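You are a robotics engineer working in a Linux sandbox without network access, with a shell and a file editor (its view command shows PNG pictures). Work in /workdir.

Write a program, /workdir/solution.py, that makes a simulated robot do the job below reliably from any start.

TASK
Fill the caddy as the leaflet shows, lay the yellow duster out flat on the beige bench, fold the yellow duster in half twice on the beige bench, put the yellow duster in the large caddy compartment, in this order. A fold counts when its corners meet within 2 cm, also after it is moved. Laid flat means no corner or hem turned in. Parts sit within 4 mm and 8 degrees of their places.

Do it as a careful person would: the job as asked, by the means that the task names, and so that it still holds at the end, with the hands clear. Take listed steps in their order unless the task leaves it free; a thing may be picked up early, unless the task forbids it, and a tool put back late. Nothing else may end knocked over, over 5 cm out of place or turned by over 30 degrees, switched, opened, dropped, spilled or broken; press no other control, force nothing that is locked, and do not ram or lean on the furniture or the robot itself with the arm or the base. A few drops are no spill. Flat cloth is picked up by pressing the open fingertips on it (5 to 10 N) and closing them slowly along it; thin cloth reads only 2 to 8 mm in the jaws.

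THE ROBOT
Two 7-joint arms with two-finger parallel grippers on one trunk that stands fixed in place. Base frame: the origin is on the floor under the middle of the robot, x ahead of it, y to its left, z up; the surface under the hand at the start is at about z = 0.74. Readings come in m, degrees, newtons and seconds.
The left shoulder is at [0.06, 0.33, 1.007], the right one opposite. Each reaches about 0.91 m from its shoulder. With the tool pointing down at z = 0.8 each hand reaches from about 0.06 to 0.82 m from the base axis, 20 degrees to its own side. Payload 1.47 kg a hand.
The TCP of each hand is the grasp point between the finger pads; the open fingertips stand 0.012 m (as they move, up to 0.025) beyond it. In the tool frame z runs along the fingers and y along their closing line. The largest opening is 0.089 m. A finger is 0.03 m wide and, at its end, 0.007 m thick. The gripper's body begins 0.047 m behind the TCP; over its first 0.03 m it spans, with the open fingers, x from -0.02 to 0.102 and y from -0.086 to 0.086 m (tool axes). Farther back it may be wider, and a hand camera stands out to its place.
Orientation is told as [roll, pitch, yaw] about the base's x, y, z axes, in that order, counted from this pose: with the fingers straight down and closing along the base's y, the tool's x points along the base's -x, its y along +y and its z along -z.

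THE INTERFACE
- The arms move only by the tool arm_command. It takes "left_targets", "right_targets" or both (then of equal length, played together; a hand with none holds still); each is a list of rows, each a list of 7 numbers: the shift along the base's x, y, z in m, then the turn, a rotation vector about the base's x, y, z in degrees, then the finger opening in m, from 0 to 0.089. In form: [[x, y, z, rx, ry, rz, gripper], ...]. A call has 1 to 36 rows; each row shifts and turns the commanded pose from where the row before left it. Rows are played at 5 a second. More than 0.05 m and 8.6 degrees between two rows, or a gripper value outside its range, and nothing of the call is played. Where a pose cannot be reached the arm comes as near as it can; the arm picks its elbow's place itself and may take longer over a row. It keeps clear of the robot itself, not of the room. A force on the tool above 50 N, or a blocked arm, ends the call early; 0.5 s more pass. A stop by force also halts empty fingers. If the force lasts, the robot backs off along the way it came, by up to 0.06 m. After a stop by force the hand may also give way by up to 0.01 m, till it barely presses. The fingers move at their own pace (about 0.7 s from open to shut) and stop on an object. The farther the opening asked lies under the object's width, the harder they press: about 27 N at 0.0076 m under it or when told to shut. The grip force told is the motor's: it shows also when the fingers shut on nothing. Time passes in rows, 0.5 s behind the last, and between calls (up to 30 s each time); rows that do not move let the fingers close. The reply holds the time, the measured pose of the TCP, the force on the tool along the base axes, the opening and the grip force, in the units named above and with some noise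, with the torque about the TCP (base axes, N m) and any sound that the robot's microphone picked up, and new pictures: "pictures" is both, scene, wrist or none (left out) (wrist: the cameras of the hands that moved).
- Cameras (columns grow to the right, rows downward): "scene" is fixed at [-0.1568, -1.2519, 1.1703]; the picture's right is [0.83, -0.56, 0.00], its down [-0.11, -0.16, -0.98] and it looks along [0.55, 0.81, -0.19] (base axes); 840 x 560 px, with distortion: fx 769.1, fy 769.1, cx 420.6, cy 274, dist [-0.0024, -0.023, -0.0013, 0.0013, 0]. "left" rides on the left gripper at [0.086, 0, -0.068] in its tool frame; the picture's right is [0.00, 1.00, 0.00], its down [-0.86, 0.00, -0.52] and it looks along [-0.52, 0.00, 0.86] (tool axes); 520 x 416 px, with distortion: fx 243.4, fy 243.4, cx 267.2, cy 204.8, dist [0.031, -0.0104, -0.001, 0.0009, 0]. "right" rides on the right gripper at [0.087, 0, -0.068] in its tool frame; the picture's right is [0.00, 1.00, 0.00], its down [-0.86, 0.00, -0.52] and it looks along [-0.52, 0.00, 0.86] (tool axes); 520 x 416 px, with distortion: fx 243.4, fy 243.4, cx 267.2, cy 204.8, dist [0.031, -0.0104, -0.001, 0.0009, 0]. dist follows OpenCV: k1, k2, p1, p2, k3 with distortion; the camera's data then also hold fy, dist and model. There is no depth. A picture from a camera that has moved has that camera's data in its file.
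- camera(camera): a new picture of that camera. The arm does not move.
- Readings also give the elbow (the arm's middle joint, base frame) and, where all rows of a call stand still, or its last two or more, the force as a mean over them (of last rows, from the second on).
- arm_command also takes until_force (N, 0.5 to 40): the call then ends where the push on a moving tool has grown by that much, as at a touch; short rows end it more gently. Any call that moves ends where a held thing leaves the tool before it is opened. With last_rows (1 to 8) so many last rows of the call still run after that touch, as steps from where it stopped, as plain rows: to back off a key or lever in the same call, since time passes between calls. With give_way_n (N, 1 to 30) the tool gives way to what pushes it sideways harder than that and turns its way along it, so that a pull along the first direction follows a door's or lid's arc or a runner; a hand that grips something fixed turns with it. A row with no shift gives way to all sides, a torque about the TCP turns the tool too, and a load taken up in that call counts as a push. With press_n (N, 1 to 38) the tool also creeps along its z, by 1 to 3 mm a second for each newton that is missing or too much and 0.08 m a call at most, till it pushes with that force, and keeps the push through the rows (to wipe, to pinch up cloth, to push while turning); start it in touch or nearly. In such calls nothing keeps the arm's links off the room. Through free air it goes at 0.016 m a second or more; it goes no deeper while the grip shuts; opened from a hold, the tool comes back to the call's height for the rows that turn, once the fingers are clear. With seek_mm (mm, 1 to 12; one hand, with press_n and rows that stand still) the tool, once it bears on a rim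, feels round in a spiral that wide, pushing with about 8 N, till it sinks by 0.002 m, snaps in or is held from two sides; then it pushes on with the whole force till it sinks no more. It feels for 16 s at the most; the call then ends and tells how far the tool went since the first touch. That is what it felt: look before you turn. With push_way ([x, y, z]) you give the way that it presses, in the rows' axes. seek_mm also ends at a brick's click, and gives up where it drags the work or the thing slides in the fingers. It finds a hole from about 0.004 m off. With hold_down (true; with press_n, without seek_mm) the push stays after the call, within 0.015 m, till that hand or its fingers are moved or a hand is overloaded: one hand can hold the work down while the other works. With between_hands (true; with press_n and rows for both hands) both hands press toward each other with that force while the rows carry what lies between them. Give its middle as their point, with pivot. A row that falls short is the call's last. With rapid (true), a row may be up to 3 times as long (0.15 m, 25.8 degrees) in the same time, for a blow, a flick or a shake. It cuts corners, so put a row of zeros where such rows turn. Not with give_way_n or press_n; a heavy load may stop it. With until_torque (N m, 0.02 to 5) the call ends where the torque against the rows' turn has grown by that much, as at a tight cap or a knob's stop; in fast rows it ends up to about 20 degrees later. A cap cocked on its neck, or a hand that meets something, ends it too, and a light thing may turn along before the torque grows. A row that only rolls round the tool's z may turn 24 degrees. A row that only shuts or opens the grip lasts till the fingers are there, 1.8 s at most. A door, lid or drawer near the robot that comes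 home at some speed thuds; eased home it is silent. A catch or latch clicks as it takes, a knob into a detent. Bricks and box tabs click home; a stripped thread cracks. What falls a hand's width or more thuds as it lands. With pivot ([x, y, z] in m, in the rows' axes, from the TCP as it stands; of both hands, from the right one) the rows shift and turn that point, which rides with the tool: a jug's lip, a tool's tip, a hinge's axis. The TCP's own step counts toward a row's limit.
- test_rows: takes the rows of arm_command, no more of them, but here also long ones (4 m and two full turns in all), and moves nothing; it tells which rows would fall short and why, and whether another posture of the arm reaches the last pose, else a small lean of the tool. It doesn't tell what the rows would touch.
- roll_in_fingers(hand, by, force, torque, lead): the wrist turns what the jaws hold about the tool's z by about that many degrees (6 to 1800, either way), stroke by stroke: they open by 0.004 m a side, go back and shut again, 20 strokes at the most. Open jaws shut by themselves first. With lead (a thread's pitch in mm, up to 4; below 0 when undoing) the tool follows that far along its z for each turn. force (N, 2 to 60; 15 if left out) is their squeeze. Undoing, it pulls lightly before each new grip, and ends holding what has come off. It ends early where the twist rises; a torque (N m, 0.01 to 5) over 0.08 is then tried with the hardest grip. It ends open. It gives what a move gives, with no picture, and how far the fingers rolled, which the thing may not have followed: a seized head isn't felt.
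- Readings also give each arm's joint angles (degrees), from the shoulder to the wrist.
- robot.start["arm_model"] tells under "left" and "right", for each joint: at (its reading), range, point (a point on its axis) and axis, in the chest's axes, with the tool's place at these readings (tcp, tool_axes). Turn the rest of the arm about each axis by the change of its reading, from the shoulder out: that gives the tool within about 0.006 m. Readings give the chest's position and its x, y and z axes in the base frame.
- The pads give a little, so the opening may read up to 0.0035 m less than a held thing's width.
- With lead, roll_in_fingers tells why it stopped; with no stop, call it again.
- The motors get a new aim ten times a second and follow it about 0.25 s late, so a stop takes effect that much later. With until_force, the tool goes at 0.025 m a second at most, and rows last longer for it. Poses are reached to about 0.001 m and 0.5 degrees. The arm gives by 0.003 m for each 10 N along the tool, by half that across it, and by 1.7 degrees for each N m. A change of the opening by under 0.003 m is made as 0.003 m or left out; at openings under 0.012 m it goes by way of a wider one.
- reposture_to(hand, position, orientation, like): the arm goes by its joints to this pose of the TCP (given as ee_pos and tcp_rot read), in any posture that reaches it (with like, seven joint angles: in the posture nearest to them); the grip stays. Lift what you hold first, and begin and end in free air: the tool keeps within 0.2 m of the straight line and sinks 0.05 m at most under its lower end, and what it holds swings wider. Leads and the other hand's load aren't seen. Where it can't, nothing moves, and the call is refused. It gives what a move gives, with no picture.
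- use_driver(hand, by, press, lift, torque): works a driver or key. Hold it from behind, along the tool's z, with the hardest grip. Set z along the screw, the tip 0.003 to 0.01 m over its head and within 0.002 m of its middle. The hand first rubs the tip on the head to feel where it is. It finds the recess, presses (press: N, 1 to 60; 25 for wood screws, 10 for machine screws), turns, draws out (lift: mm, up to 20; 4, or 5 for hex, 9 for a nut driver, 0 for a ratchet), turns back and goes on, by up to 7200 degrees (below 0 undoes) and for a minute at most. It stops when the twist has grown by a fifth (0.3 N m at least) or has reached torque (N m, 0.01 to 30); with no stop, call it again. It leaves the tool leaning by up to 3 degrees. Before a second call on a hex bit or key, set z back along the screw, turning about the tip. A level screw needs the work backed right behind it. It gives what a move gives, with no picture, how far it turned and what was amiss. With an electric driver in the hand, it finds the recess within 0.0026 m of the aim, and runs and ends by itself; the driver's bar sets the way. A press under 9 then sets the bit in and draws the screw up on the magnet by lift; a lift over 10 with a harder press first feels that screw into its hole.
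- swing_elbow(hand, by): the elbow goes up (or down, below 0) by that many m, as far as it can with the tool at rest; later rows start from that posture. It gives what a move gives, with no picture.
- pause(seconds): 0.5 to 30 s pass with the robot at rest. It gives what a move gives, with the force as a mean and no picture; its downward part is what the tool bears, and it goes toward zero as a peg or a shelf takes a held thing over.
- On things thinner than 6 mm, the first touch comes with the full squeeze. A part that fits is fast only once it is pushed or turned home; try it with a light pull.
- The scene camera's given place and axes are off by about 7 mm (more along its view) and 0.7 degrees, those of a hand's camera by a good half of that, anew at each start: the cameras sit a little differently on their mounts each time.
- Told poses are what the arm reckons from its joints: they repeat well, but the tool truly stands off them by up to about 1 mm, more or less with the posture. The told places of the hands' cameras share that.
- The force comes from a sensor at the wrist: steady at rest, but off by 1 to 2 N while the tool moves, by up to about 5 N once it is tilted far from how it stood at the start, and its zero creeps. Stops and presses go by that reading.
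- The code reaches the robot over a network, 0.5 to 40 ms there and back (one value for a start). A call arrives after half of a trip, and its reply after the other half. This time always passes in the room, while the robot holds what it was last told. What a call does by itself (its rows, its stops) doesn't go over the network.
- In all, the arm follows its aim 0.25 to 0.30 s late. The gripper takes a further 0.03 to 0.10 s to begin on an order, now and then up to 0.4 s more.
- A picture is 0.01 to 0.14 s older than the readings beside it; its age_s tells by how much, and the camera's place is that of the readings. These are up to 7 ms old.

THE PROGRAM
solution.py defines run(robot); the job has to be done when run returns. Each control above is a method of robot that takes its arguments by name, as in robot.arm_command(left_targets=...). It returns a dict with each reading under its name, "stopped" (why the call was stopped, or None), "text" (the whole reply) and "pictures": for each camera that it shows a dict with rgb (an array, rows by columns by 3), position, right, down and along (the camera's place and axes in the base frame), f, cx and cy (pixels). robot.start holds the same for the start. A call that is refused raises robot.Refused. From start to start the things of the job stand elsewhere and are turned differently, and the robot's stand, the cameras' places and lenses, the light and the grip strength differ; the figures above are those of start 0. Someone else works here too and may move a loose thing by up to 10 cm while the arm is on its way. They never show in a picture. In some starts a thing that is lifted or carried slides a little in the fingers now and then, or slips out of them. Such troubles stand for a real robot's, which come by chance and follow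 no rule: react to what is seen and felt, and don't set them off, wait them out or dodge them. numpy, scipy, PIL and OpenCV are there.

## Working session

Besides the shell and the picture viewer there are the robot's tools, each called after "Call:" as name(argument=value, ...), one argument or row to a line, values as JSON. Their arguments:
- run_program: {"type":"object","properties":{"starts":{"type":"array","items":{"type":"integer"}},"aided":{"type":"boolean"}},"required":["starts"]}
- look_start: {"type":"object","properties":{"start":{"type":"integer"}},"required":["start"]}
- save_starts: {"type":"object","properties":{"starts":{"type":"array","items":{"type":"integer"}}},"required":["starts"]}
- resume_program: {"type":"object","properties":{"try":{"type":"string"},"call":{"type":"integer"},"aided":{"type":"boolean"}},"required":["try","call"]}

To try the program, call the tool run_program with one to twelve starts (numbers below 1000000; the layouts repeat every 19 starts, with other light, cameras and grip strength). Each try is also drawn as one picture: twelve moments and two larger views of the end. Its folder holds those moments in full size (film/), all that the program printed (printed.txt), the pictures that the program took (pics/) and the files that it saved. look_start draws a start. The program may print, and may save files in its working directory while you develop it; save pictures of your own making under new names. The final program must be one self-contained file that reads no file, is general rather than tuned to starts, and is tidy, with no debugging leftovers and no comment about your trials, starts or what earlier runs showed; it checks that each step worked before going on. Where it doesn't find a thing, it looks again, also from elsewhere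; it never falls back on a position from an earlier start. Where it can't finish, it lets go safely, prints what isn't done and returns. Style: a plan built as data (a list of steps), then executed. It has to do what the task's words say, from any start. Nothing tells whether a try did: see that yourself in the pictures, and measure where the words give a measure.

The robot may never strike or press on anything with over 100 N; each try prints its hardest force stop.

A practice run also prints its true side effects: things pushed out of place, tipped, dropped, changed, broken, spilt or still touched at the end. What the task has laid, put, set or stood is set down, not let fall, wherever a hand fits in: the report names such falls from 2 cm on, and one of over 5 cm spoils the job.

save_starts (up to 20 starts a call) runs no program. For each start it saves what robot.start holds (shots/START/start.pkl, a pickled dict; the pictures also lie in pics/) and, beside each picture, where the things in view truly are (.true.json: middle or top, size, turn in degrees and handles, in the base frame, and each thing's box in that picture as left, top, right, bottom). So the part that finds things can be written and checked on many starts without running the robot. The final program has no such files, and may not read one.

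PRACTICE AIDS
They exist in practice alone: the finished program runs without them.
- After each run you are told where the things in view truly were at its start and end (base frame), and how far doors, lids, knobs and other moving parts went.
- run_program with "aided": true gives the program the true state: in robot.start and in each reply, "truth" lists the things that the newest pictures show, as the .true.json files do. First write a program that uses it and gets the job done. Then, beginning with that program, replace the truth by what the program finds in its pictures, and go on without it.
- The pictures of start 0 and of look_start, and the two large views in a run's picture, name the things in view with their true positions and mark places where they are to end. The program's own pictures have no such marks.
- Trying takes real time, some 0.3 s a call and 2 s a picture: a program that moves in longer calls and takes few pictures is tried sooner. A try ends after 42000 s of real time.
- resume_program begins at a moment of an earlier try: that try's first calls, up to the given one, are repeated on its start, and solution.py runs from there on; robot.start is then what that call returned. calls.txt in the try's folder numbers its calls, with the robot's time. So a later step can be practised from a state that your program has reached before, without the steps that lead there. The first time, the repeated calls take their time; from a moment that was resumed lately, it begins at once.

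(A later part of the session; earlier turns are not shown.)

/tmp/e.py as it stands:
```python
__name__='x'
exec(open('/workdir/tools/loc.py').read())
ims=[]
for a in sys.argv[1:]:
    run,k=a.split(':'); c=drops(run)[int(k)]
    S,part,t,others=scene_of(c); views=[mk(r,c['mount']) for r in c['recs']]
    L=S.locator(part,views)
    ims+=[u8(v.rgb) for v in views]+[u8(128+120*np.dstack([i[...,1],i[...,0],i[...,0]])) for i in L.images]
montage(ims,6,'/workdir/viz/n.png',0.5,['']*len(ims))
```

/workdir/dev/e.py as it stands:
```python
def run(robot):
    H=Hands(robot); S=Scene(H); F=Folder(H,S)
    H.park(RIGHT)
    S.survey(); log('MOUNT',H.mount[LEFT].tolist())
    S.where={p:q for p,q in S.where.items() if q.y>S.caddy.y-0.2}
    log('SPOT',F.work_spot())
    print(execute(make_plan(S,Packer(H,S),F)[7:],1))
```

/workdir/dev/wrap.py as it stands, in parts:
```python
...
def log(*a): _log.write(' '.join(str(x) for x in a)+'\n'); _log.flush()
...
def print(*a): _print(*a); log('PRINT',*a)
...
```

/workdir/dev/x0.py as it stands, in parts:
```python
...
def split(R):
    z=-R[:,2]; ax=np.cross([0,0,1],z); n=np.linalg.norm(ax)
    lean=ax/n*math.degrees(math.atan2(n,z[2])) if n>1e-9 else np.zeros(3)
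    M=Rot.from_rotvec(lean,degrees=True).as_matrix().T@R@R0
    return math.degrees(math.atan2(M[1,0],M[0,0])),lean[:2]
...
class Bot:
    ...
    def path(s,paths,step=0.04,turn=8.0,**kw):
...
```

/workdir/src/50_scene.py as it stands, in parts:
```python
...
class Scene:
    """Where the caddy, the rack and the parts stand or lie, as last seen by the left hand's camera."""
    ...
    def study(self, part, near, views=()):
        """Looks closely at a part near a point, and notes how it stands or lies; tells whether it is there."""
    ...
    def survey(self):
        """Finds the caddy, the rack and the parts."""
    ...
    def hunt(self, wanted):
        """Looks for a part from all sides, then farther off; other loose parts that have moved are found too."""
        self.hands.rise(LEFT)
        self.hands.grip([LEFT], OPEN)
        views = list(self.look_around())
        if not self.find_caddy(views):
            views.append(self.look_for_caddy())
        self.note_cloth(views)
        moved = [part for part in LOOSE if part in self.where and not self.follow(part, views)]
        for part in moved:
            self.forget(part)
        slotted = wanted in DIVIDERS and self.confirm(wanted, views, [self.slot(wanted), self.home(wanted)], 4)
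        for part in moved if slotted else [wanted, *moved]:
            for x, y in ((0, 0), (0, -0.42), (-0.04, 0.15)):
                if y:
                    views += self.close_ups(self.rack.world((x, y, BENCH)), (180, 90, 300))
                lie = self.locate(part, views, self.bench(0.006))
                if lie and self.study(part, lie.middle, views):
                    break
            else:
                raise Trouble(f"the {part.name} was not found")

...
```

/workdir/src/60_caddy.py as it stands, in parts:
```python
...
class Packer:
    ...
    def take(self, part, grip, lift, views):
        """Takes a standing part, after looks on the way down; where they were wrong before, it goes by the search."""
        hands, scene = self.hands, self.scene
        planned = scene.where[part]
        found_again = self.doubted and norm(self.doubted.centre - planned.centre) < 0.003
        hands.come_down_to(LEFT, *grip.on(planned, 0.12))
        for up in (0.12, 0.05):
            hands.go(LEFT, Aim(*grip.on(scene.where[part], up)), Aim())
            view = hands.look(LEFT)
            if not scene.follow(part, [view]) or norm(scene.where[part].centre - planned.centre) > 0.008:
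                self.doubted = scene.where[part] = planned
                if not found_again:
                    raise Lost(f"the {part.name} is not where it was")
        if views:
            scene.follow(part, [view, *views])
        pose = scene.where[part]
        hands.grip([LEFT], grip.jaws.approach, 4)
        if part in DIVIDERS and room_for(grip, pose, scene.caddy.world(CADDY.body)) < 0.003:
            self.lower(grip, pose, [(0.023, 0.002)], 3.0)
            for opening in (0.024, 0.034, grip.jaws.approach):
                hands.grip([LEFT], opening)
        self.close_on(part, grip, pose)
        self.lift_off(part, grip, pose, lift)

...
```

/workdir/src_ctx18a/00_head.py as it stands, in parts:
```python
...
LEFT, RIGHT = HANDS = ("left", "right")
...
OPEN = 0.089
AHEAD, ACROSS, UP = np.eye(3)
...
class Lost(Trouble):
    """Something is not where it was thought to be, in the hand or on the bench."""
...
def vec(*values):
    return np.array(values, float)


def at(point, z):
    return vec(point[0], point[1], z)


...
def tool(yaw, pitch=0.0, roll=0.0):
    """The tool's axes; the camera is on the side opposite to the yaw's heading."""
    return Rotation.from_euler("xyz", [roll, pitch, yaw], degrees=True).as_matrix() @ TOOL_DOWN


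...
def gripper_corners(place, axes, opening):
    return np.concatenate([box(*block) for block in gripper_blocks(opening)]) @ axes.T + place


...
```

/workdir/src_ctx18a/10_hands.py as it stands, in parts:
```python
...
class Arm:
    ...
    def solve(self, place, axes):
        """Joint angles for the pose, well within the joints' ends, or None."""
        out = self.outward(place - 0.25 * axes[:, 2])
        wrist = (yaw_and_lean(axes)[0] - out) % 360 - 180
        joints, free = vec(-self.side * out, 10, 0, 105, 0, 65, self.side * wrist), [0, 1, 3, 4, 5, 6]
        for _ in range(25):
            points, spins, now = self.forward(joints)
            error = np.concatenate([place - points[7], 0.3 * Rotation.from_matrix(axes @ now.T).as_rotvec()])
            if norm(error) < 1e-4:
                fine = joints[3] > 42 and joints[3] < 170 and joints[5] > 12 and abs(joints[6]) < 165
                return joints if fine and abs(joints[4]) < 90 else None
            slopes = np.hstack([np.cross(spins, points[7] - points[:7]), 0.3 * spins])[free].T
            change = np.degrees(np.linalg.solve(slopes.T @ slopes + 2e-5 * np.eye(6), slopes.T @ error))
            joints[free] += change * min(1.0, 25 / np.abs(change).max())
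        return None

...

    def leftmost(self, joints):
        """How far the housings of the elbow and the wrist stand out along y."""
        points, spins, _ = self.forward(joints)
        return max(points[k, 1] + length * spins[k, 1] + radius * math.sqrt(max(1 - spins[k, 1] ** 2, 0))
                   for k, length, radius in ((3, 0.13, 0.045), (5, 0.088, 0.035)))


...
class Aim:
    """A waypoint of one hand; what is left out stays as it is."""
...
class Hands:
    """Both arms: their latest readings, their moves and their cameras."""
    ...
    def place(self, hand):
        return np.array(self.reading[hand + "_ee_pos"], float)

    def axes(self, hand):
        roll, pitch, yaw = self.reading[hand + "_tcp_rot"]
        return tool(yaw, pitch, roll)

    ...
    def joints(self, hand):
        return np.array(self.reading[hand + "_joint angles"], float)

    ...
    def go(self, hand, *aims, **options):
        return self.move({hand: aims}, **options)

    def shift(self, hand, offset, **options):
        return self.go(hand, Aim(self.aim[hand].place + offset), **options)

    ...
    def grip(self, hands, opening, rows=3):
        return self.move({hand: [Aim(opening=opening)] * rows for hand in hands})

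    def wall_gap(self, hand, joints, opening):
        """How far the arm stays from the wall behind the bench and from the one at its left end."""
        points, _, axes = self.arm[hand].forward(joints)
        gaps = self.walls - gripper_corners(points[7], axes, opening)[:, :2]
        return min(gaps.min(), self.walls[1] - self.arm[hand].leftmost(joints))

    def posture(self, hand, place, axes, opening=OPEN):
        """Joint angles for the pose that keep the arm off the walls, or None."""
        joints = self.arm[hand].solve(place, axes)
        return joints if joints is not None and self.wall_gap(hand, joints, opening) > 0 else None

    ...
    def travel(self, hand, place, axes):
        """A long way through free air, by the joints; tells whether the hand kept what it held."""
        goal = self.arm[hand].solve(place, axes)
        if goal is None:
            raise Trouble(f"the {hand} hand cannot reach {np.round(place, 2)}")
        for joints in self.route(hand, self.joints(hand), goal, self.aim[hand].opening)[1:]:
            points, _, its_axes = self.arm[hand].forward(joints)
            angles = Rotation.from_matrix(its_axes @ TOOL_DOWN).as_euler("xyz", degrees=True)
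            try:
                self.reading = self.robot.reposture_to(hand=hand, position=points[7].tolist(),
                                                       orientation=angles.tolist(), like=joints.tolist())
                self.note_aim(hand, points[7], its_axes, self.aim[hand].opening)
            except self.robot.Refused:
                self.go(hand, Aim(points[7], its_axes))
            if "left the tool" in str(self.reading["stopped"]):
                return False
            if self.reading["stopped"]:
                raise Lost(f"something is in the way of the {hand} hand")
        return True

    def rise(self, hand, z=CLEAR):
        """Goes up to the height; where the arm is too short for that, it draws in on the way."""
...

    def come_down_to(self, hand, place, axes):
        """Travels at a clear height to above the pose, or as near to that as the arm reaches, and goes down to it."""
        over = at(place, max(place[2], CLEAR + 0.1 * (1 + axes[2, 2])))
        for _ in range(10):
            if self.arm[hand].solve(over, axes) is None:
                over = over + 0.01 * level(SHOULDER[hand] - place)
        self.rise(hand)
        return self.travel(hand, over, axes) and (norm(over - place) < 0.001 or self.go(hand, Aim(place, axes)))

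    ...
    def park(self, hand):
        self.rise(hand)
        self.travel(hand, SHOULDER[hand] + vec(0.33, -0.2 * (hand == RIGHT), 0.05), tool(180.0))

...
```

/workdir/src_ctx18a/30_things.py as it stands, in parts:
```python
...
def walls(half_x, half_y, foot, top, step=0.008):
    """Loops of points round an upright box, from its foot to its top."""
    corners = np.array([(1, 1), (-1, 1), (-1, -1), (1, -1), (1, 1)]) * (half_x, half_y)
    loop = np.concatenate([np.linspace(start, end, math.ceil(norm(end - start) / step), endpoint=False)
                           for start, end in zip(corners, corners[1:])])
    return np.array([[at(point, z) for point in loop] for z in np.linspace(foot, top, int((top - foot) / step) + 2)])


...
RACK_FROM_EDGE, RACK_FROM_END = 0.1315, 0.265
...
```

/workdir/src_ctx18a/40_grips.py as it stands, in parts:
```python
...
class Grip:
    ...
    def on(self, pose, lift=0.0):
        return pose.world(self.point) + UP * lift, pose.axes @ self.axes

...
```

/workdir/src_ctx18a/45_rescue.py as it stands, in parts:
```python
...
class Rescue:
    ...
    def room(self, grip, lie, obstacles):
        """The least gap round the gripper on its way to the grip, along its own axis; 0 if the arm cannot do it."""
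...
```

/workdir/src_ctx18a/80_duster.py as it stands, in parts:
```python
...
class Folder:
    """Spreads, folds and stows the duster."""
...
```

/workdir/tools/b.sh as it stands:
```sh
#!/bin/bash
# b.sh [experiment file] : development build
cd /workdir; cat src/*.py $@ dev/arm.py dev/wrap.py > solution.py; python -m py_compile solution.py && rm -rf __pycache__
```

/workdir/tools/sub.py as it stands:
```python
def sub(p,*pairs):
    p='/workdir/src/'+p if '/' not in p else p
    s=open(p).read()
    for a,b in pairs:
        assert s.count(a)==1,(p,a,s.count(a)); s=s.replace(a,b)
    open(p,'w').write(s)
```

```bash
cd /workdir && python - <<'E'
import sys; sys.path.insert(0,'tools')
from sub import sub
sub('10_hands.py',
('''        """Joint angles for the pose, well within the joints' ends, or None."""''','''        """Joint angles for the pose, well within the joints' ends and with the hand off the shoulder; or None."""'''),
('''                fine = joints[3] > 42 and joints[3] < 170 and joints[5] > 12 and abs(joints[6]) < 165
''','''                fine = 42 < joints[3] < min(170, 232 + joints[1]) and joints[5] > 12 and abs(joints[6]) < 165
'''),
('''    def leftmost(self, joints):
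        """How far the housings of the elbow and the wrist stand out along y."""''','''    def leftmost(self, joints, play=0.0):
        """How far the housings of the elbow, given so much play, and of the wrist stand out along y."""'''),
('''        return max(points[k, 1] + length * spins[k, 1] + radius * math.sqrt(max(1 - spins[k, 1] ** 2, 0))
                   for k, length, radius in ((3, 0.13, 0.045), (5, 0.088, 0.035)))''',
'''        return max(points[k, 1] + length * spins[k, 1] + radius * math.sqrt(max(1 - spins[k, 1] ** 2, 0)) + more
                   for k, length, radius, more in ((3, 0.13, 0.045, play), (5, 0.088, 0.035, 0.0)))'''),
('''    def wall_gap(self, hand, joints, opening):''','''    def wall_gap(self, hand, joints, opening, play=0.0):'''),
('''self.walls[1] - self.arm[hand].leftmost(joints))''','''self.walls[1] - self.arm[hand].leftmost(joints, play))'''),
('''        """Joint angles for the pose that keep the arm off the walls, or None."""''','''        """Joint angles for the pose that keep the arm off the walls even if its elbow drifts; or None."""'''),
('''self.wall_gap(hand, joints, opening) > 0 else None''','''self.wall_gap(hand, joints, opening, 0.025) > 0 else None'''),
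('''        """A long way through free air, by the joints; tells whether the hand kept what it held."""''',
'''        """A long way through free air, by the joints; tells whether the hand kept what it held.

        A way that is refused is gone in rows, but only where the elbow has room to swing out."""'''),
('''            except self.robot.Refused:
''','''            except self.robot.Refused as refusal:
                if min(self.wall_gap(hand, end, 0.0, 0.12) for end in (self.joints(hand), joints)) < 0:
                    raise Lost(f"the {hand} arm finds no way beside the wall") from refusal
'''))
E
cat > dev/w.py <<'E'
def run(robot):
    H=Hands(robot); S=Scene(H); H.park(RIGHT); S.survey(); A=H.arm[LEFT]
    for yaw,x in ((180,0.45),(270,0.45)):
        for y in np.arange(H.walls[1],0,-0.005):
            if H.posture(LEFT,vec(x,y,1.03),tool(yaw)) is not None: break
        H.travel(LEFT,vec(x,y,1.03),tool(yaw))
        H.shift(LEFT,ACROSS*0.06,step=0.0015,until_force=2.0)
        g=H.walls[1]-gripper_corners(H.place(LEFT),H.axes(LEFT),OPEN)[:,1].max()
        print(yaw,H.walls,'grip gap',round(g,4),'arm gap',round(H.walls[1]-A.leftmost(H.joints(LEFT)),4),str(H.reading['stopped'])[:90])
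        H.go(LEFT,Aim(vec(x,y-0.02,1.03)))
E
tools/b.sh dev/w.py
```

```text
(no output)
```

Call:
run_program(
  starts=[576,342],
  aided=true,
)

```text
start 576: the program ran to its end; ended at 42 s after 29 calls; force stops 0; side effects: none; picture: runs/102_start576/film.png
truly, at the start (base frame, m): caddy middle [0.516, 0.277, 0.765], turned -91.0 degrees; long divider middle [0.344, 0.31, 0.765], turned -90.0 degrees; short divider middle [0.379, 0.376, 0.765], turned -90.0 degrees; short divider middle [0.379, 0.244, 0.765], turned -90.0 degrees; glass spray bottle middle [0.266, 0.065, 0.816], turned 151.0 degrees; cream cleaner bottle middle [0.266, 0.286, 0.811], turned 172.0 degrees; pink sponge middle [0.302, 0.515, 0.77], turned 37.0 degrees; yellow duster middle [0.484, -0.109, 0.755], its own corners [[0.541, -0.049, 0.743], [0.599, -0.139, 0.741], [0.389, -0.112, 0.741], [0.429, 0.029, 0.741]], 41% lying open; beige bench top [0.53, -0.38, 0.74], turned -90.0 degrees; large caddy compartment top [0.516, 0.331, 0.743], turned -91.0 degrees; leaflet middle [0.734, 0.31, 0.873], turned -90.0 degrees
truly, at the end (base frame, m): caddy middle [0.516, 0.277, 0.765], turned -91.0 degrees; long divider middle [0.344, 0.31, 0.765], turned -90.0 degrees; short divider middle [0.379, 0.376, 0.765], turned -90.0 degrees; short divider middle [0.379, 0.244, 0.765], turned -90.0 degrees; glass spray bottle middle [0.266, 0.065, 0.816], turned 151.0 degrees; cream cleaner bottle middle [0.266, 0.286, 0.811], turned 172.0 degrees; pink sponge middle [0.302, 0.515, 0.77], turned 37.0 degrees; yellow duster middle [0.484, -0.109, 0.755], its own corners [[0.541, -0.049, 0.743], [0.599, -0.139, 0.741], [0.389, -0.112, 0.741], [0.429, 0.029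, 0.741]], 41% lying open; beige bench top [0.53, -0.38, 0.74], turned -90.0 degrees; large caddy compartment top [0.516, 0.331, 0.743], turned -91.0 degrees; leaflet middle [0.734, 0.31, 0.873], turned -90.0 degrees
180 [0.8301 0.59  ] grip gap -0.0108 arm gap 0.0132 stopped in row 12 (left hand): the force on the tool changed by as much as was asked; the 
270 [0.8301 0.59  ] grip gap -0.0106 arm gap 0.0319 stopped in row 10 (left hand): the force on the tool changed by as much as was asked; the

start 342: the program ran to its end; ended at 47 s after 31 calls; force stops 0; side effects: none; picture: runs/102_start342/film.png
truly, at the start (base frame, m): caddy middle [0.663, 0.256, 0.765], turned -90.0 degrees; long divider middle [0.494, 0.26, 0.765], turned -90.0 degrees; short divider middle [0.529, 0.326, 0.765], turned -90.0 degrees; short divider middle [0.529, 0.194, 0.765], turned -90.0 degrees; glass spray bottle middle [0.418, 0.305, 0.816], turned 104.0 degrees; cream cleaner bottle middle [0.545, 0.462, 0.811], turned -123.0 degrees; pink sponge middle [0.414, 0.115, 0.77], turned 27.0 degrees; yellow duster middle [0.604, -0.171, 0.756], its own corners [[0.657, -0.09, 0.742], [0.719, -0.166, 0.741], [0.494, -0.203, 0.741], [0.604, -0.07, 0.745]], 33% lying open; beige bench top [0.68, -0.43, 0.74], turned -90.0 degrees; large caddy compartment top [0.663, 0.31, 0.743], turned -90.0 degrees
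truly, at the end (base frame, m): caddy middle [0.663, 0.256, 0.765], turned -90.0 degrees; long divider middle [0.494, 0.26, 0.765], turned -90.0 degrees; short divider middle [0.529, 0.326, 0.765], turned -90.0 degrees; short divider middle [0.529, 0.194, 0.765], turned -90.0 degrees; glass spray bottle middle [0.418, 0.305, 0.816], turned 104.0 degrees; cream cleaner bottle middle [0.545, 0.462, 0.811], turned -123.0 degrees; pink sponge middle [0.414, 0.115, 0.77], turned 27.0 degrees; yellow duster middle [0.604, -0.171, 0.756], its own corners [[0.657, -0.09, 0.742], [0.719, -0.166, 0.741], [0.494, -0.203, 0.741], [0.604, -0.07, 0.745]], 33% lying open; beige bench top [0.68, -0.43, 0.74], turned -90.0 degrees; large caddy compartment top [0.663, 0.31, 0.743], turned -90.0 degrees
180 [0.9798 0.5399] grip gap -0.0105 arm gap 0.0059 stopped in row 12 (left hand): the force on the tool changed by as much as was asked; the 
270 [0.9798 0.5399] grip gap -0.0098 arm gap 0.0253 stopped in row 10 (left hand): the force on the tool changed by as much as was asked; the
```

```bash
cd /workdir && cat > tools/wall3.py <<'E'
from wallgap import *
A=H.arm[LEFT]
for f in sorted(glob.glob('/workdir/runs/'+sys.argv[1]+'/log.txt')):
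    d=os.path.dirname(f); L=open(f).read().split('\n')
    m=[l for l in L if l.startswith('MOUNT') and l.endswith(')')]
    if not m: continue
    rx,ry,_=map(float,m[0].rsplit('(',1)[1][:-1].split(',')); H.walls=vec(rx/1e3-RACK_FROM_EDGE+0.6,ry/1e3+0.28)
    for l in L:
        x=re.match(r'  #(\d+) \S+s/\S+ (\S+) l:.*? w(\S+) j(\[.*?\])',l)
        if not x: continue
        p=re.findall(r'\[(.*?)\]',l); pl=vec(*p[0].split()); ro,pi,ya=map(float,p[1].split())
        g=(H.walls-gripper_corners(pl,tool(ya,pi,ro),float(x[3]))[:,:2]).min(0)
        if g.min()<-0.006: print(d[-12:],np.round(g*1000),l[:135])
E
cd tools; python wall3.py '0[89]*' | cut -c1-175 | head -40; sed -n 80,110p ../src/45_rescue.py
```

```text
087_start342 [329.  -9.]   #178 234s/191 travel<come_down_to<take l:[0.544 0.4612 0.9985] [ -0.2  0.2 165.1] F[-0.1 0. -0.2] T[ 0.  -0.02 0. ] w0.0889 j[-11, 5,
087_start342 [328.  -9.]   #179 235s/192 take<fit<execute l:[0.5445 0.4609 0.9983] [ -0.2  0.1 165. ] F[ 0.4 -0.2 -0.1] T[0.04 0.05 0. ] w0.0886 j[-11, 5, -5, 1
087_start342 [327. -10.]   #181 236s/193 take<fit<execute l:[0.5446 0.4622 0.9286] [ 0.2 -0.3 165. ] F[ 0.4 -0.4 0. ] T[0.05 0.06 0.01] w0.0886 j[-11, 9, -5, 11
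087_start430 [305.  -7.]   #222 298s/238 travel<come_down_to<take l:[0.5897 0.5708 1.0004] [ -0.1  9.9 -144.9] F[ 0.1 0.1 -0.4] T[0.  0.02 0. ] w0.0888 j[-21, 1
087_start430 [304.  -7.]   #223 299s/239 take<fit<execute l:[0.5898 0.5708 1.0019] [ -0.1  9.9 -145. ] F[-0.3 0.1 -0.5] T[ 0.  -0.05 -0.01] w0.0888 j[-21, 13, -
089_start508 [384. -12.]   #487 746s/609 travel<come_down_to<take l:[0.3392 0.6646 0.9989] [ 0.1  0.1 160.1] F[ 0.5 1. -0.1] T[-0.15 0.07 0.01] w0.0887 j[-50, -
089_start508 [385. -12.]   #488 747s/610 take<fit<execute l:[0.3377 0.6645 0.9989] [ 0.1  0.2 160.1] F[0.6 1.1 0.1] T[-0.18 0.08 0.01] w0.0887 j[-50, -8, 0, 120
089_start508 [385. -12.]   #490 749s/612 take<fit<execute l:[0.3375 0.6648 0.9282] [ 0.1  0.1 160.1] F[0.6 0.9 0.2] T[-0.13 0.09 0.01] w0.0887 j[-50, -4, -1, 12
090_start524 [185. -10.]   #30 46s/41 grip<shove<choose2 l:[0.6362 0.6147 0.991 ] [ 0.5 -0.2 179.8] F[ -2.2 -14.4 -8.1] T[ 0.22 -0.18 0.26] w0.0855 j[-27, 37, 0
090_start525 [206. -10.]   #191 248s/243 grip<shove<choose2 l:[0.6656 0.5641 0.9992] [ -0.1 -0.2 179.9] F[-0.1 -2.6 -1.2] T[ 0.04 -0.03 0.02] w0.0885 j[-20, 39,
090_start526 [217. -10.]   #67 93s/91 grip<shove<choose2 l:[0.5549 0.6622 0.9999] [ -0.1  0. 180. ] F[ 0. -0.2 0. ] T[ 0.04 0.02 -0.01] w0.0888 j[-32, 24, -2, 7
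090_start530 [210. -10.]   #361 492s/458 grip<shove<choose2 l:[0.5109 0.5642 0.9926] [ 0.2 -0.4 179.7] F[ -1.6 -14.9 -9.5] T[ 0.25 -0.14 0.18] w0.0856 j[-19, 7,
091_start544 [305.  -8.]   #222 285s/284 travel<come_down_to<take l:[0.5879 0.57  1.0019] [  0.1  10. -145. ] F[-0.1 -0.1 0.2] T[ 0.01 -0.01 0.01] w0.0889 j[-20
091_start544 [305.  -8.]   #223 286s/285 take<fit<execute l:[0.5879 0.5698 1.0021] [  0.1  10. -145.2] F[ 0. -0.1 0.2] T[0.01 0.  0.01] w0.0889 j[-20, 13, -4, 9
091_start544 [304.  -6.]   #225 287s/286 take<fit<execute l:[0.5886 0.5684 0.9314] [  0.1  10. -145.2] F[-0.3 0.  0.3] T[ 0.01 -0.04 0. ] w0.0889 j[-23, 16, 0, 
091_start550 [346. -12.]   #175 230s/227 travel<come_down_to<take l:[0.5072 0.5786 0.9976] [ 0.  19.9 -34.1] F[-0.1 0.2 0. ] T[-0.03 -0.01 0. ] w0.0888 j[-22, 1
091_start550 [346. -12.]   #176 231s/227 take<fit<execute l:[0.5071 0.5788 0.9976] [ 0.  20. -34.2] F[ 0.1 0.3 -0.2] T[-0.03 0.02 0.01] w0.0888 j[-22, 16, 0, 92
091_start550 [346. -12.]   #178 232s/229 take<fit<execute l:[0.5073 0.5787 0.9272] [ -0.1 20. -34.2] F[ 0.  0.3 -0.1] T[-0.06 0.01 0.02] w0.0888 j[-21, 18, -1, 
097_start570 [326.  -9.]   #179 232s/213 travel<come_down_to<take l:[0.5456 0.4619 0.999 ] [ 0.1 -0.1 165. ] F[0.5 0. 0. ] T[0.01 0.06 0.01] w0.0888 j[-10, 5, -
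097_start570 [327.  -9.]   #180 233s/214 take<fit<execute l:[0.5451 0.4621 0.999 ] [ 0.1 -0.1 165. ] F[ 0.1 -0.1 0.2] T[0.01 0.02 0. ] w0.0888 j[-10, 5, -5, 105
097_start570 [327.  -9.]   #182 234s/215 take<fit<execute l:[0.5453 0.4621 0.9284] [ 0.2 -0.1 164.9] F[ 0.2 -0.1 0.3] T[0.01 0.03 0.01] w0.0888 j[-10, 8, -5, 11
        self.spots = scene.free_spots(self.obstacles)
        self.patience = 0

    def room(self, grip, lie, obstacles):
        """The least gap round the gripper on its way to the grip, along its own axis; 0 if the arm cannot do it."""
        (place, axes), opening = grip.on(lie), grip.jaws.approach
        heights = np.minimum(*(gripper_corners(place, axes, one)[:, 2] for one in (opening, grip.jaws.width))) - BENCH
        if heights[:16].min() < 0.001 or heights[16:].min() < 0.006:
            return 0.0
        near = obstacles[np.linalg.norm(obstacles - place, axis=1) < 0.3]
        before = place - 0.05 * axes[:, 2]
        room = gripper_gaps(place, axes, opening, lie.world(self.shape.body), 4).min()
        for passed in (place, (place + before) / 2, before, before + UP * 0.04, before + UP * 0.08):
            room = min(room, gripper_gaps(passed, axes, opening, near).min(initial=1.0))
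            if room <= 0:
                return 0.0
        for passed in (place, before):
            joints = self.hands.posture(LEFT, passed, axes, opening)
            if joints is None or self.tree.query(self.hands.arm[LEFT].forward(joints)[0][5])[0] < 0.11:
                return 0.0
        return room

    def picks(self, lie, goal, obstacles):
        """The best grips that take the part as it lies and could also rest it in one of the goal's stances."""
        options = []
        for grip in (grip for grip in grips_on(self.shape, lie) if grip.jaws != self.shunned):
            base = min(goal, key=lambda axes: 2 * abs(axes[2] @ grip.axes[:, 1]) + axes[2] @ grip.axes[:, 2])
            _, slant, upward = base[2] @ grip.axes
            if grip.jaws is EDGES and goal[0][2, 2]:
                options.append((grip.cost, grip, None))
            elif abs(slant) < 0.15 and upward < -0.6:
```

```bash
cd /workdir && python - <<'E'
import sys; sys.path.insert(0,'tools')
from sub import sub
sub('10_hands.py',
('''    def come_down_to(self, hand, place, axes):''','''    def rise_and_open(self, hand):
        """Goes up and opens the fingers wide, after a step away from the walls if they need the room."""
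        self.rise(hand)
        lack = np.maximum(gripper_corners(self.place(hand), self.axes(hand), OPEN)[:, :2].max(0) - self.walls, 0)
        self.go(hand, Aim(self.aim[hand].place - at(lack, 0.0)), *[Aim(opening=OPEN)] * 2)

    def come_down_to(self, hand, place, axes):'''))
sub('50_scene.py',
('''        self.hands.rise(LEFT)
        self.hands.grip([LEFT], OPEN)
''','''        self.hands.rise_and_open(LEFT)
'''))
sub('60_caddy.py',
('''        self.hands.rise(LEFT)
        self.hands.grip([LEFT], OPEN)
''','''        self.hands.rise_and_open(LEFT)
'''),
('''        hands.rise(LEFT)
        hands.grip([LEFT], OPEN)
        self.scene.study(part, lie.middle + shift)''','''        hands.rise_and_open(LEFT)
        self.scene.study(part, lie.middle + shift)'''),
('''        hands.rise(LEFT)
        hands.grip([LEFT], OPEN)
        self.scene.study(part, goal.middle)''','''        hands.rise_and_open(LEFT)
        self.scene.study(part, goal.middle)'''),
('''        hands.come_down_to(LEFT, *grip.on(planned, 0.12))
''','''        if hands.posture(LEFT, *grip.on(planned, 0.05), OPEN) is None:
            hands.grip([LEFT], grip.jaws.approach)
        hands.come_down_to(LEFT, *grip.on(planned, 0.12))
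'''))
sub('80_duster.py',
('''        hands.rise(LEFT)
        hands.grip([LEFT], OPEN, 1)
''','''        hands.rise_and_open(LEFT)
'''))
E
grep -n "OPEN" src/*.py | grep -i "grip(\|Aim(" | cut -c1-150
cat > dev/w.py <<'E'
def run(robot):
    H=Hands(robot); S=Scene(H); H.park(RIGHT); S.survey(); A=H.arm[LEFT]
    H.grip([LEFT],0.0,4)
    gap=lambda: H.walls[1]-A.leftmost(H.joints(LEFT))
    for x,axes in ((0.45,tool(180)),(0.6,tool(180)),(0.55,tool(-34,20)),(0.36,tool(-60,20))):
        for y in np.arange(H.walls[1],0,-0.002):
            j=H.posture(LEFT,vec(x,y,1.0),axes,0.0)
            if j is not None and H.wall_gap(LEFT,j,0.0)>0.006: break
        H.travel(LEFT,vec(x,y,1.0),axes)
        for k in range(40):
            g=H.walls[1]-gripper_corners(H.place(LEFT),H.axes(LEFT),0.0)[:,1].max()
            if gap()<-0.008 or g<-0.008 or H.reading['stopped'] or 'leant' in H.reading['text']: break
            H.shift(LEFT,ACROSS*0.0007)
        print(x,k,'grip gap',round(g,4),'arm gap',round(gap(),4),H.joints(LEFT),[l for l in H.reading['text'].split('\n') if 'leant' in l or 'press' in l])
        H.go(LEFT,Aim(vec(x,y-0.03,1.0)))
E
tools/b.sh dev/w.py
```

```text
src/10_hands.py:71:        self.aim = {hand: Aim(self.place(hand), self.axes(hand), OPEN) for hand in HANDS}
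src/10_hands.py:221:        self.go(hand, Aim(self.aim[hand].place - at(lack, 0.0)), *[Aim(opening=OPEN)] * 2)
src/10_hands.py:239:            self.grip([hand], min(self.width(hand) + 0.025, OPEN))
src/60_caddy.py:225:        hands.go(LEFT, Aim(*grip.on(goal, 0.12), OPEN))
src/80_duster.py:336:        hands.grip([hand], OPEN, 2)
src/80_duster.py:345:            path = [Aim(at(place, BENCH + 0.004 + tip_length(OPEN)), tool(start.yaw + yaw + share * twist), OPEN)
```

Call:
run_program(
  starts=[576],
  aided=true,
)

```text
start 576: the program ran to its end; ended at 122 s after 129 calls; force stops 0; side effects: none; picture: runs/103_start576/film.png
truly, at the start (base frame, m): caddy middle [0.516, 0.277, 0.765], turned -91.0 degrees; long divider middle [0.344, 0.31, 0.765], turned -90.0 degrees; short divider middle [0.379, 0.376, 0.765], turned -90.0 degrees; short divider middle [0.379, 0.244, 0.765], turned -90.0 degrees; glass spray bottle middle [0.266, 0.065, 0.816], turned 151.0 degrees; cream cleaner bottle middle [0.266, 0.286, 0.811], turned 172.0 degrees; pink sponge middle [0.302, 0.515, 0.77], turned 37.0 degrees; yellow duster middle [0.484, -0.109, 0.755], its own corners [[0.541, -0.049, 0.743], [0.599, -0.139, 0.741], [0.389, -0.112, 0.741], [0.429, 0.029, 0.741]], 41% lying open; beige bench top [0.53, -0.38, 0.74], turned -90.0 degrees; large caddy compartment top [0.516, 0.331, 0.743], turned -91.0 degrees; leaflet middle [0.734, 0.31, 0.873], turned -90.0 degrees
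truly, at the end (base frame, m): caddy middle [0.516, 0.277, 0.765], turned -91.0 degrees; long divider middle [0.344, 0.31, 0.765], turned -90.0 degrees; short divider middle [0.379, 0.376, 0.765], turned -90.0 degrees; short divider middle [0.379, 0.244, 0.765], turned -90.0 degrees; glass spray bottle middle [0.266, 0.065, 0.816], turned 151.0 degrees; cream cleaner bottle middle [0.266, 0.286, 0.811], turned 172.0 degrees; pink sponge middle [0.302, 0.515, 0.77], turned 37.0 degrees; yellow duster middle [0.484, -0.109, 0.755], its own corners [[0.541, -0.049, 0.743], [0.599, -0.139, 0.741], [0.389, -0.112, 0.741], [0.429, 0.029, 0.741]], 41% lying open; beige bench top [0.53, -0.38, 0.74], turned -90.0 degrees; large caddy compartment top [0.516, 0.331, 0.743], turned -91.0 degrees; leaflet middle [0.734, 0.31, 0.873], turned -90.0 degrees
0.45 26 grip gap -0.0043 arm gap -0.0086 [-24.3  -6.2  -3.8 118.3  -0.7  67.9 -27.7] []
0.6 25 grip gap 0.006 arm gap -0.0088 [-20.3  19.9  -0.1  85.9   0.3  74.3 -20.4] []
0.55 23 grip gap -0.0082 arm gap 0.0222 [-15.8  21.9  -0.7  82.6 -15.1  88.6 131.6] []
0.36 21 grip gap -0.0087 arm gap 0.0645 [-18.8 -21.6  -1.4 133.9 -21.   72.5 107.1] []
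```

```bash
cd /workdir && cat > dev/w.py <<'E'
_wts=Folder.way_to_slide
def _right(self,start,goal):
    old=self.reaches; self.reaches=lambda aims,hand=LEFT: hand==RIGHT and old(aims,hand)
    try: return _wts(self,start,goal)
    except Trouble:
        self.reaches=old; return _wts(self,start,goal)
    finally: self.reaches=old
Folder.way_to_slide=_right
_car=Folder.carrying
def _tilted(self,side,way,most):
    far=max(x for x,_,_ in way)
    return _car(self,side,[(x,h,t+(9 if most==25 else 15)*(x>far-0.04)) for x,h,t in way],most)
Folder.carrying=_tilted
E
cat dev/e.py >> dev/w.py; tools/b.sh dev/w.py
```

```text
(no output)
```

Call:
run_program(
  starts=[560,561,562,563],
  aided=true,
)

```text
start 560: the program ran to its end; ended at 47 s after 35 calls; force stops 0; side effects: none; picture: runs/104_start560/film.png
truly, at the start (base frame, m): caddy middle [0.562, 0.346, 0.765], turned -89.0 degrees; long divider middle [0.394, 0.36, 0.765], turned -90.0 degrees; short divider middle [0.429, 0.426, 0.765], turned -90.0 degrees; short divider middle [0.429, 0.294, 0.765], turned -90.0 degrees; glass spray bottle middle [0.318, 0.144, 0.816], turned 154.0 degrees; cream cleaner bottle middle [0.401, 0.561, 0.811], turned 145.0 degrees; pink sponge middle [0.344, 0.295, 0.77], turned -81.0 degrees; yellow duster middle [0.504, -0.067, 0.756], its own corners [[0.578, -0.021, 0.741], [0.619, -0.115, 0.741], [0.399, -0.081, 0.741], [0.487, 0.032, 0.741]], 36% lying open; beige bench top [0.58, -0.33, 0.74], turned -90.0 degrees; large caddy compartment top [0.561, 0.4, 0.743], turned -89.0 degrees; leaflet middle [0.784, 0.345, 0.873], turned -91.0 degrees
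truly, at the end (base frame, m): caddy middle [0.562, 0.346, 0.765], turned -89.0 degrees; long divider middle [0.394, 0.36, 0.765], turned -90.0 degrees; short divider middle [0.429, 0.426, 0.765], turned -90.0 degrees; short divider middle [0.429, 0.294, 0.765], turned -90.0 degrees; glass spray bottle middle [0.318, 0.144, 0.816], turned 154.0 degrees; cream cleaner bottle middle [0.401, 0.561, 0.811], turned 145.0 degrees; pink sponge middle [0.344, 0.295, 0.77], turned -81.0 degrees; yellow duster middle [0.504, -0.067, 0.756], its own corners [[0.578, -0.021, 0.741], [0.619, -0.115, 0.741], [0.399, -0.081, 0.741], [0.487, 0.032, 0.741]], 36% lying open; beige bench top [0.58, -0.33, 0.74], turned -90.0 degrees; large caddy compartment top [0.561, 0.4, 0.743], turned -89.0 degrees; leaflet middle [0.784, 0.345, 0.873], turned -91.0 degrees

        [ 0.0125,  0.0052,  0.868 ],
        [ 0.0095,  0.0095,  0.868 ],
        [ 0.0052,  0.0125,  0.868 ],
        [ 0.    ,  0.0135,  0.868 ],
        [-0.0052,  0.0125,  0.868 ],
        [-0.0095,  0.0095,  0.868 ],
        [-0.0125,  0.0052,  0.868 ],
        [-0.0135,  0.    ,  0.868 ],
        [-0.0125, -0.0052,  0.868 ],
        [-0.0095, -0.0095,  0.868 ],
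        [-0.0052, -0.0125,  0.868 ],
        [-0.    , -0.0135,  0.868 ],
        [ 0.0052, -0.0125,  0.868 ],
        [ 0.0095, -0.0095,  0.868 ],
        [ 0.0125, -0.0052,  0.868 ]],

       [[ 0.008 ,  0.    ,  0.876 ],
        [ 0.0074,  0.0031,  0.876 ],
        [ 0.0057,  0.0057,  0.876 ],
        [ 0.0031,  0.0074,  0.876 ],
        [ 0.    ,  0.008 ,  0.876 ],
        [-0.0031,  0.0074,  0.876 ],
        [-0.0057,  0.0057,  0.876 ],
        [-0.0074,  0.0031,  0.876 ],
        [-0.008 ,  0.    ,  0.876 ],
        [-0.0074, -0.0031,  0.876 ],
        [-0.0057, -0.0057,  0.876 ],
        [-0.0031, -0.0074,  0.876 ],
        [-0.    , -0.008 ,  0.876 ],
        [ 0.0031, -0.0074,  0.876 ],
        [ 0.0057, -0.0057,  0.876 ],
        [ 0.0074, -0.0031,  0.876 ]],

       [[ 0.008 ,  0.    ,  0.884 ],
        [ 0.0074,  0.0031,  0.884 ],
        [ 0.0057,  0.0057,  0.884 ],
        [ 0.0031,  0.0074,  0.884 ],
        [ 0.    ,  0.008 ,  0.884 ],
        [-0.0031,  0.0074,  0.884 ],
        [-0.0057,  0.0057,  0.884 ],
        [-0.0074,  0.0031,  0.884 ],
        [-0.008 ,  0.    ,  0.884 ],
        [-0.0074, -0.0031,  0.884 ],
        [-0.0057, -0.0057,  0.884 ],
        [-0.0031, -0.0074,  0.884 ],
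        [-0.    , -0.008 ,  0.884 ],
        [ 0.0031, -0.0074,  0.884 ],
        [ 0.0057, -0.0057,  0.884 ],
        [ 0.0074, -0.0031,  0.884 ]],

       [[ 0.008 ,  0.    ,  0.892 ],
        [ 0.0074,  0.0031,  0.892 ],
        [ 0.0057,  0.0057,  0.892 ],
        [ 0.0031,  0.0074,  0.892 ],
        [ 0.    ,  0.008 ,  0.892 ],
        [-0.0031,  0.0074,  0.892 ],
        [-0.0057,  0.0057,  0.892 ],
        [-0.0074,  0.0031,  0.892 ],
        [-0.008 ,  0.    ,  0.892 ],
        [-0.0074, -0.0031,  0.892 ],
        [-0.0057, -0.0057,  0.892 ],
        [-0.0031, -0.0074,  0.892 ],
        [-0.    , -0.008 ,  0.892 ],
        [ 0.0031, -0.0074,  0.892 ],
        [ 0.0057, -0.0057,  0.892 ],
        [ 0.0074, -0.0031,  0.892 ]]]), white=<function <lambda> at 0x7f36321618a0>, round=True), home=(67.8,-100.3,0.00,z3), jaws=Jaws(width=0.028, approach=0.05, shut=0.0), grips=((0.0, 0.035),)))

start 561: the program ran to its end; ended at 900 s after 578 calls; force stops 0; side effects: none; picture: runs/104_start561/film.png
truly, at the start (base frame, m): caddy middle [0.712, 0.426, 0.765], turned -92.0 degrees; long divider middle [0.544, 0.41, 0.765], turned -90.0 degrees; short divider middle [0.579, 0.476, 0.765], turned -90.0 degrees; short divider middle [0.579, 0.344, 0.765], turned -90.0 degrees; glass spray bottle middle [0.473, 0.32, 0.816], turned 35.0 degrees; cream cleaner bottle middle [0.522, 0.608, 0.811], turned 111.0 degrees; pink sponge middle [0.476, 0.415, 0.77], turned -88.0 degrees; yellow duster middle [0.682, -0.03, 0.755], its own corners [[0.761, 0.038, 0.741], [0.803, -0.065, 0.741], [0.58, -0.041, 0.741], [0.642, 0.094, 0.741]], 40% lying open; beige bench top [0.73, -0.28, 0.74], turned -90.0 degrees; large caddy compartment top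 [0.714, 0.48, 0.743], turned -92.0 degrees
truly, at the end (base frame, m): caddy middle [0.712, 0.424, 0.765], turned -92.0 degrees; long divider middle [0.711, 0.377, 0.766], turned 178.0 degrees; short divider middle [0.674, 0.324, 0.766], turned -92.0 degrees; short divider middle [0.742, 0.321, 0.766], turned -92.0 degrees; glass spray bottle middle [0.777, 0.321, 0.82], turned -96.0 degrees; cream cleaner bottle middle [0.709, 0.324, 0.815], turned -92.0 degrees; pink sponge middle [0.641, 0.326, 0.774], turned -92.0 degrees; yellow duster middle [0.717, 0.483, 0.749], its own corners [[0.644, 0.556, 0.749], [0.648, 0.553, 0.75], [0.647, 0.551, 0.751], [0.644, 0.552, 0.745]], 27% lying open; beige bench top [0.73, -0.28, 0.74], turned -90.0 degrees; large caddy compartment top [0.714, 0.477, 0.743], turned -92.0 degrees; leaflet middle [0.939, 0.393, 0.873], turned -90.0 degrees
Looking again: the cream cleaner is not in the hand.
[]

start 562: the program ran to its end; ended at 879 s after 551 calls; force stops 0; side effects: none; picture: runs/104_start562/film.png
truly, at the start (base frame, m): caddy middle [0.62, 0.41, 0.765], turned -90.0 degrees; long divider middle [0.444, 0.41, 0.765], turned -90.0 degrees; short divider middle [0.479, 0.476, 0.765], turned -90.0 degrees; short divider middle [0.479, 0.344, 0.765], turned -90.0 degrees; glass spray bottle middle [0.387, 0.31, 0.816], turned -43.0 degrees; cream cleaner bottle middle [0.448, 0.591, 0.811], turned 69.0 degrees; pink sponge middle [0.396, 0.421, 0.77], turned -100.0 degrees; yellow duster middle [0.525, -0.057, 0.757], its own corners [[0.58, 0.012, 0.742], [0.641, -0.052, 0.743], [0.409, -0.121, 0.741], [0.492, 0.028, 0.752]], 37% lying open; beige bench top [0.63, -0.28, 0.74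], turned -90.0 degrees; large caddy compartment top [0.62, 0.464, 0.743], turned -90.0 degrees
truly, at the end (base frame, m): caddy middle [0.621, 0.41, 0.765], turned -90.0 degrees; long divider middle [0.622, 0.364, 0.766], turned -180.0 degrees; short divider middle [0.587, 0.309, 0.766], turned -89.0 degrees; short divider middle [0.656, 0.31, 0.766], turned 91.0 degrees; glass spray bottle middle [0.69, 0.31, 0.82], turned -91.0 degrees; cream cleaner bottle middle [0.622, 0.311, 0.815], turned -91.0 degrees; pink sponge middle [0.554, 0.309, 0.774], turned -89.0 degrees; yellow duster middle [0.617, 0.47, 0.748], its own corners [[0.546, 0.544, 0.749], [0.547, 0.534, 0.752], [0.536, 0.538, 0.745], [0.54, 0.537, 0.747]], 27% lying open; beige bench top [0.63, -0.28, 0.74], turned -90.0 degrees; large caddy compartment top [0.62, 0.464, 0.743], turned -90.0 degrees; leaflet middle [0.834, 0.41, 0.873], turned -90.0 degrees
[]

start 563: the program ran to its end; ended at 960 s after 620 calls; force stops 0; side effects: none; picture: runs/104_start563/film.png
truly, at the start (base frame, m): caddy middle [0.67, 0.36, 0.765], turned -90.0 degrees; long divider middle [0.494, 0.36, 0.765], turned -90.0 degrees; short divider middle [0.529, 0.426, 0.765], turned -90.0 degrees; short divider middle [0.529, 0.294, 0.765], turned -90.0 degrees; glass spray bottle middle [0.592, 0.572, 0.816], turned -27.0 degrees; cream cleaner bottle middle [0.42, 0.539, 0.811], turned -168.0 degrees; pink sponge middle [0.424, 0.184, 0.77], turned -71.0 degrees; yellow duster middle [0.63, -0.079, 0.755], its own corners [[0.724, -0.023, 0.741], [0.755, -0.11, 0.741], [0.509, -0.161, 0.741], [0.584, 0.029, 0.741]], 39% lying open; beige bench top [0.68, -0.33, 0.74], turned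 -90.0 degrees; large caddy compartment top [0.67, 0.414, 0.743], turned -90.0 degrees
truly, at the end (base frame, m): caddy middle [0.671, 0.36, 0.765], turned -90.0 degrees; long divider middle [0.672, 0.314, 0.766], turned -180.0 degrees; short divider middle [0.638, 0.258, 0.766], turned 90.0 degrees; short divider middle [0.706, 0.259, 0.766], turned -89.0 degrees; glass spray bottle middle [0.741, 0.259, 0.82], turned -92.0 degrees; cream cleaner bottle middle [0.673, 0.26, 0.815], turned -89.0 degrees; pink sponge middle [0.605, 0.26, 0.774], turned -89.0 degrees; yellow duster middle [0.665, 0.417, 0.748], its own corners [[0.587, 0.484, 0.745], [0.594, 0.48, 0.751], [0.59, 0.488, 0.747], [0.589, 0.481, 0.747]], 27% lying open; beige bench top [0.68, -0.33, 0.74], turned -90.0 degrees; large caddy compartment top [0.671, 0.414, 0.743], turned -90.0 degrees; leaflet middle [0.884, 0.36, 0.873], turned -90.0 degrees
Looking again: the cream cleaner does not stand where it was put.
[]
```

```bash
cd /workdir && grep -h "SLIDE\|PEEK quartered\|PEEK stowed\|PRINT\|leant\|blocked" runs/104*/log.txt | cut -c1-150
```

```text
PRINT CRASH KeyError(Part(name='glass spray', shape=Shape(colour=array([-0.2, -0.8,  1. ]), outline=array([[ 0.023 ,  0.    ,  0.742 ],
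PRINT Looking again: the cream cleaner is not in the hand.
SLIDE right (610.8,-20.0,89.92) (559.4,-40.0,0.00) -90.08162662943994
SLIDE right (562.1,-47.4,5.39) (559.4,-40.0,0.00) -84.60578947936722
SLIDE right (563.2,-40.0,0.98) (559.4,-40.0,0.00) -89.02381839453186
SLIDE right (561.7,-41.0,0.23) (559.4,-40.0,0.00) -89.76792647418809
SLIDE right (568.7,-40.3,-0.11) (559.4,-40.0,0.00) -90.11101458575412
PEEK quartered open 0.27 top 0.756 gaps [4, 3, 6, 6, 7, 4] [[4, 0, 2], [0, 0, 3], [-2, 1, 5], [-1, -2, 0]]
SLIDE right (632.0,-42.0,-92.15) (482.7,-60.0,0.00) 177.85066664728976
PEEK stowed open 0.27 top 0.771 gaps [5, 2, 7, 6, 6, 6] [[-2, 3, 8], [2, 0, 9], [1, -2, 10], [-2, -1, 4]]
PRINT []
SLIDE right (511.3,-19.3,90.34) (458.3,0.0,0.00) -89.6616047467913
SLIDE right (463.2,2.0,4.87) (458.3,0.0,0.00) -85.13280898698603
SLIDE right (463.3,1.8,4.86) (458.3,0.0,0.00) -85.1409924916054
SLIDE right (463.4,1.8,4.84) (458.3,0.0,0.00) -85.15562388455247
PEEK quartered open 0.28 top 0.759 gaps [12, 14, 5, 9, 7, 11] [[4, 3, 3], [-6, 3, 9], [3, -3, 0], [-2, -4, 2]]
SLIDE right (547.6,2.2,-89.49) (382.2,-20.0,0.00) -179.48820750628303
PEEK stowed open 0.27 top 0.763 gaps [10, 14, 5, 9, 12, 9] [[4, 6, 8], [5, -4, 11], [-6, 0, 4], [-2, -1, 6]]
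PRINT []
PRINT Looking again: the cream cleaner does not stand where it was put.
SLIDE right (562.5,-59.7,89.88) (508.2,-20.0,0.00) -90.1234448185604
SLIDE right (516.6,-17.4,8.74) (508.2,-20.0,0.00) -81.25518972832649
PEEK quartered open 0.28 top 0.76 gaps [8, 8, 8, 5, 6, 5] [[2, -2, 0], [-4, 1, 5], [4, 3, 3], [-3, -1, 1]]
SLIDE right (596.1,-18.8,-89.12) (432.8,-40.0,0.00) -179.12154437212422
PEEK stowed open 0.27 top 0.766 gaps [10, 10, 7, 4, 5, 6] [[-3, 1, 4], [4, -3, 10], [0, 5, 6], [-1, -2, 6]]
PRINT []
```

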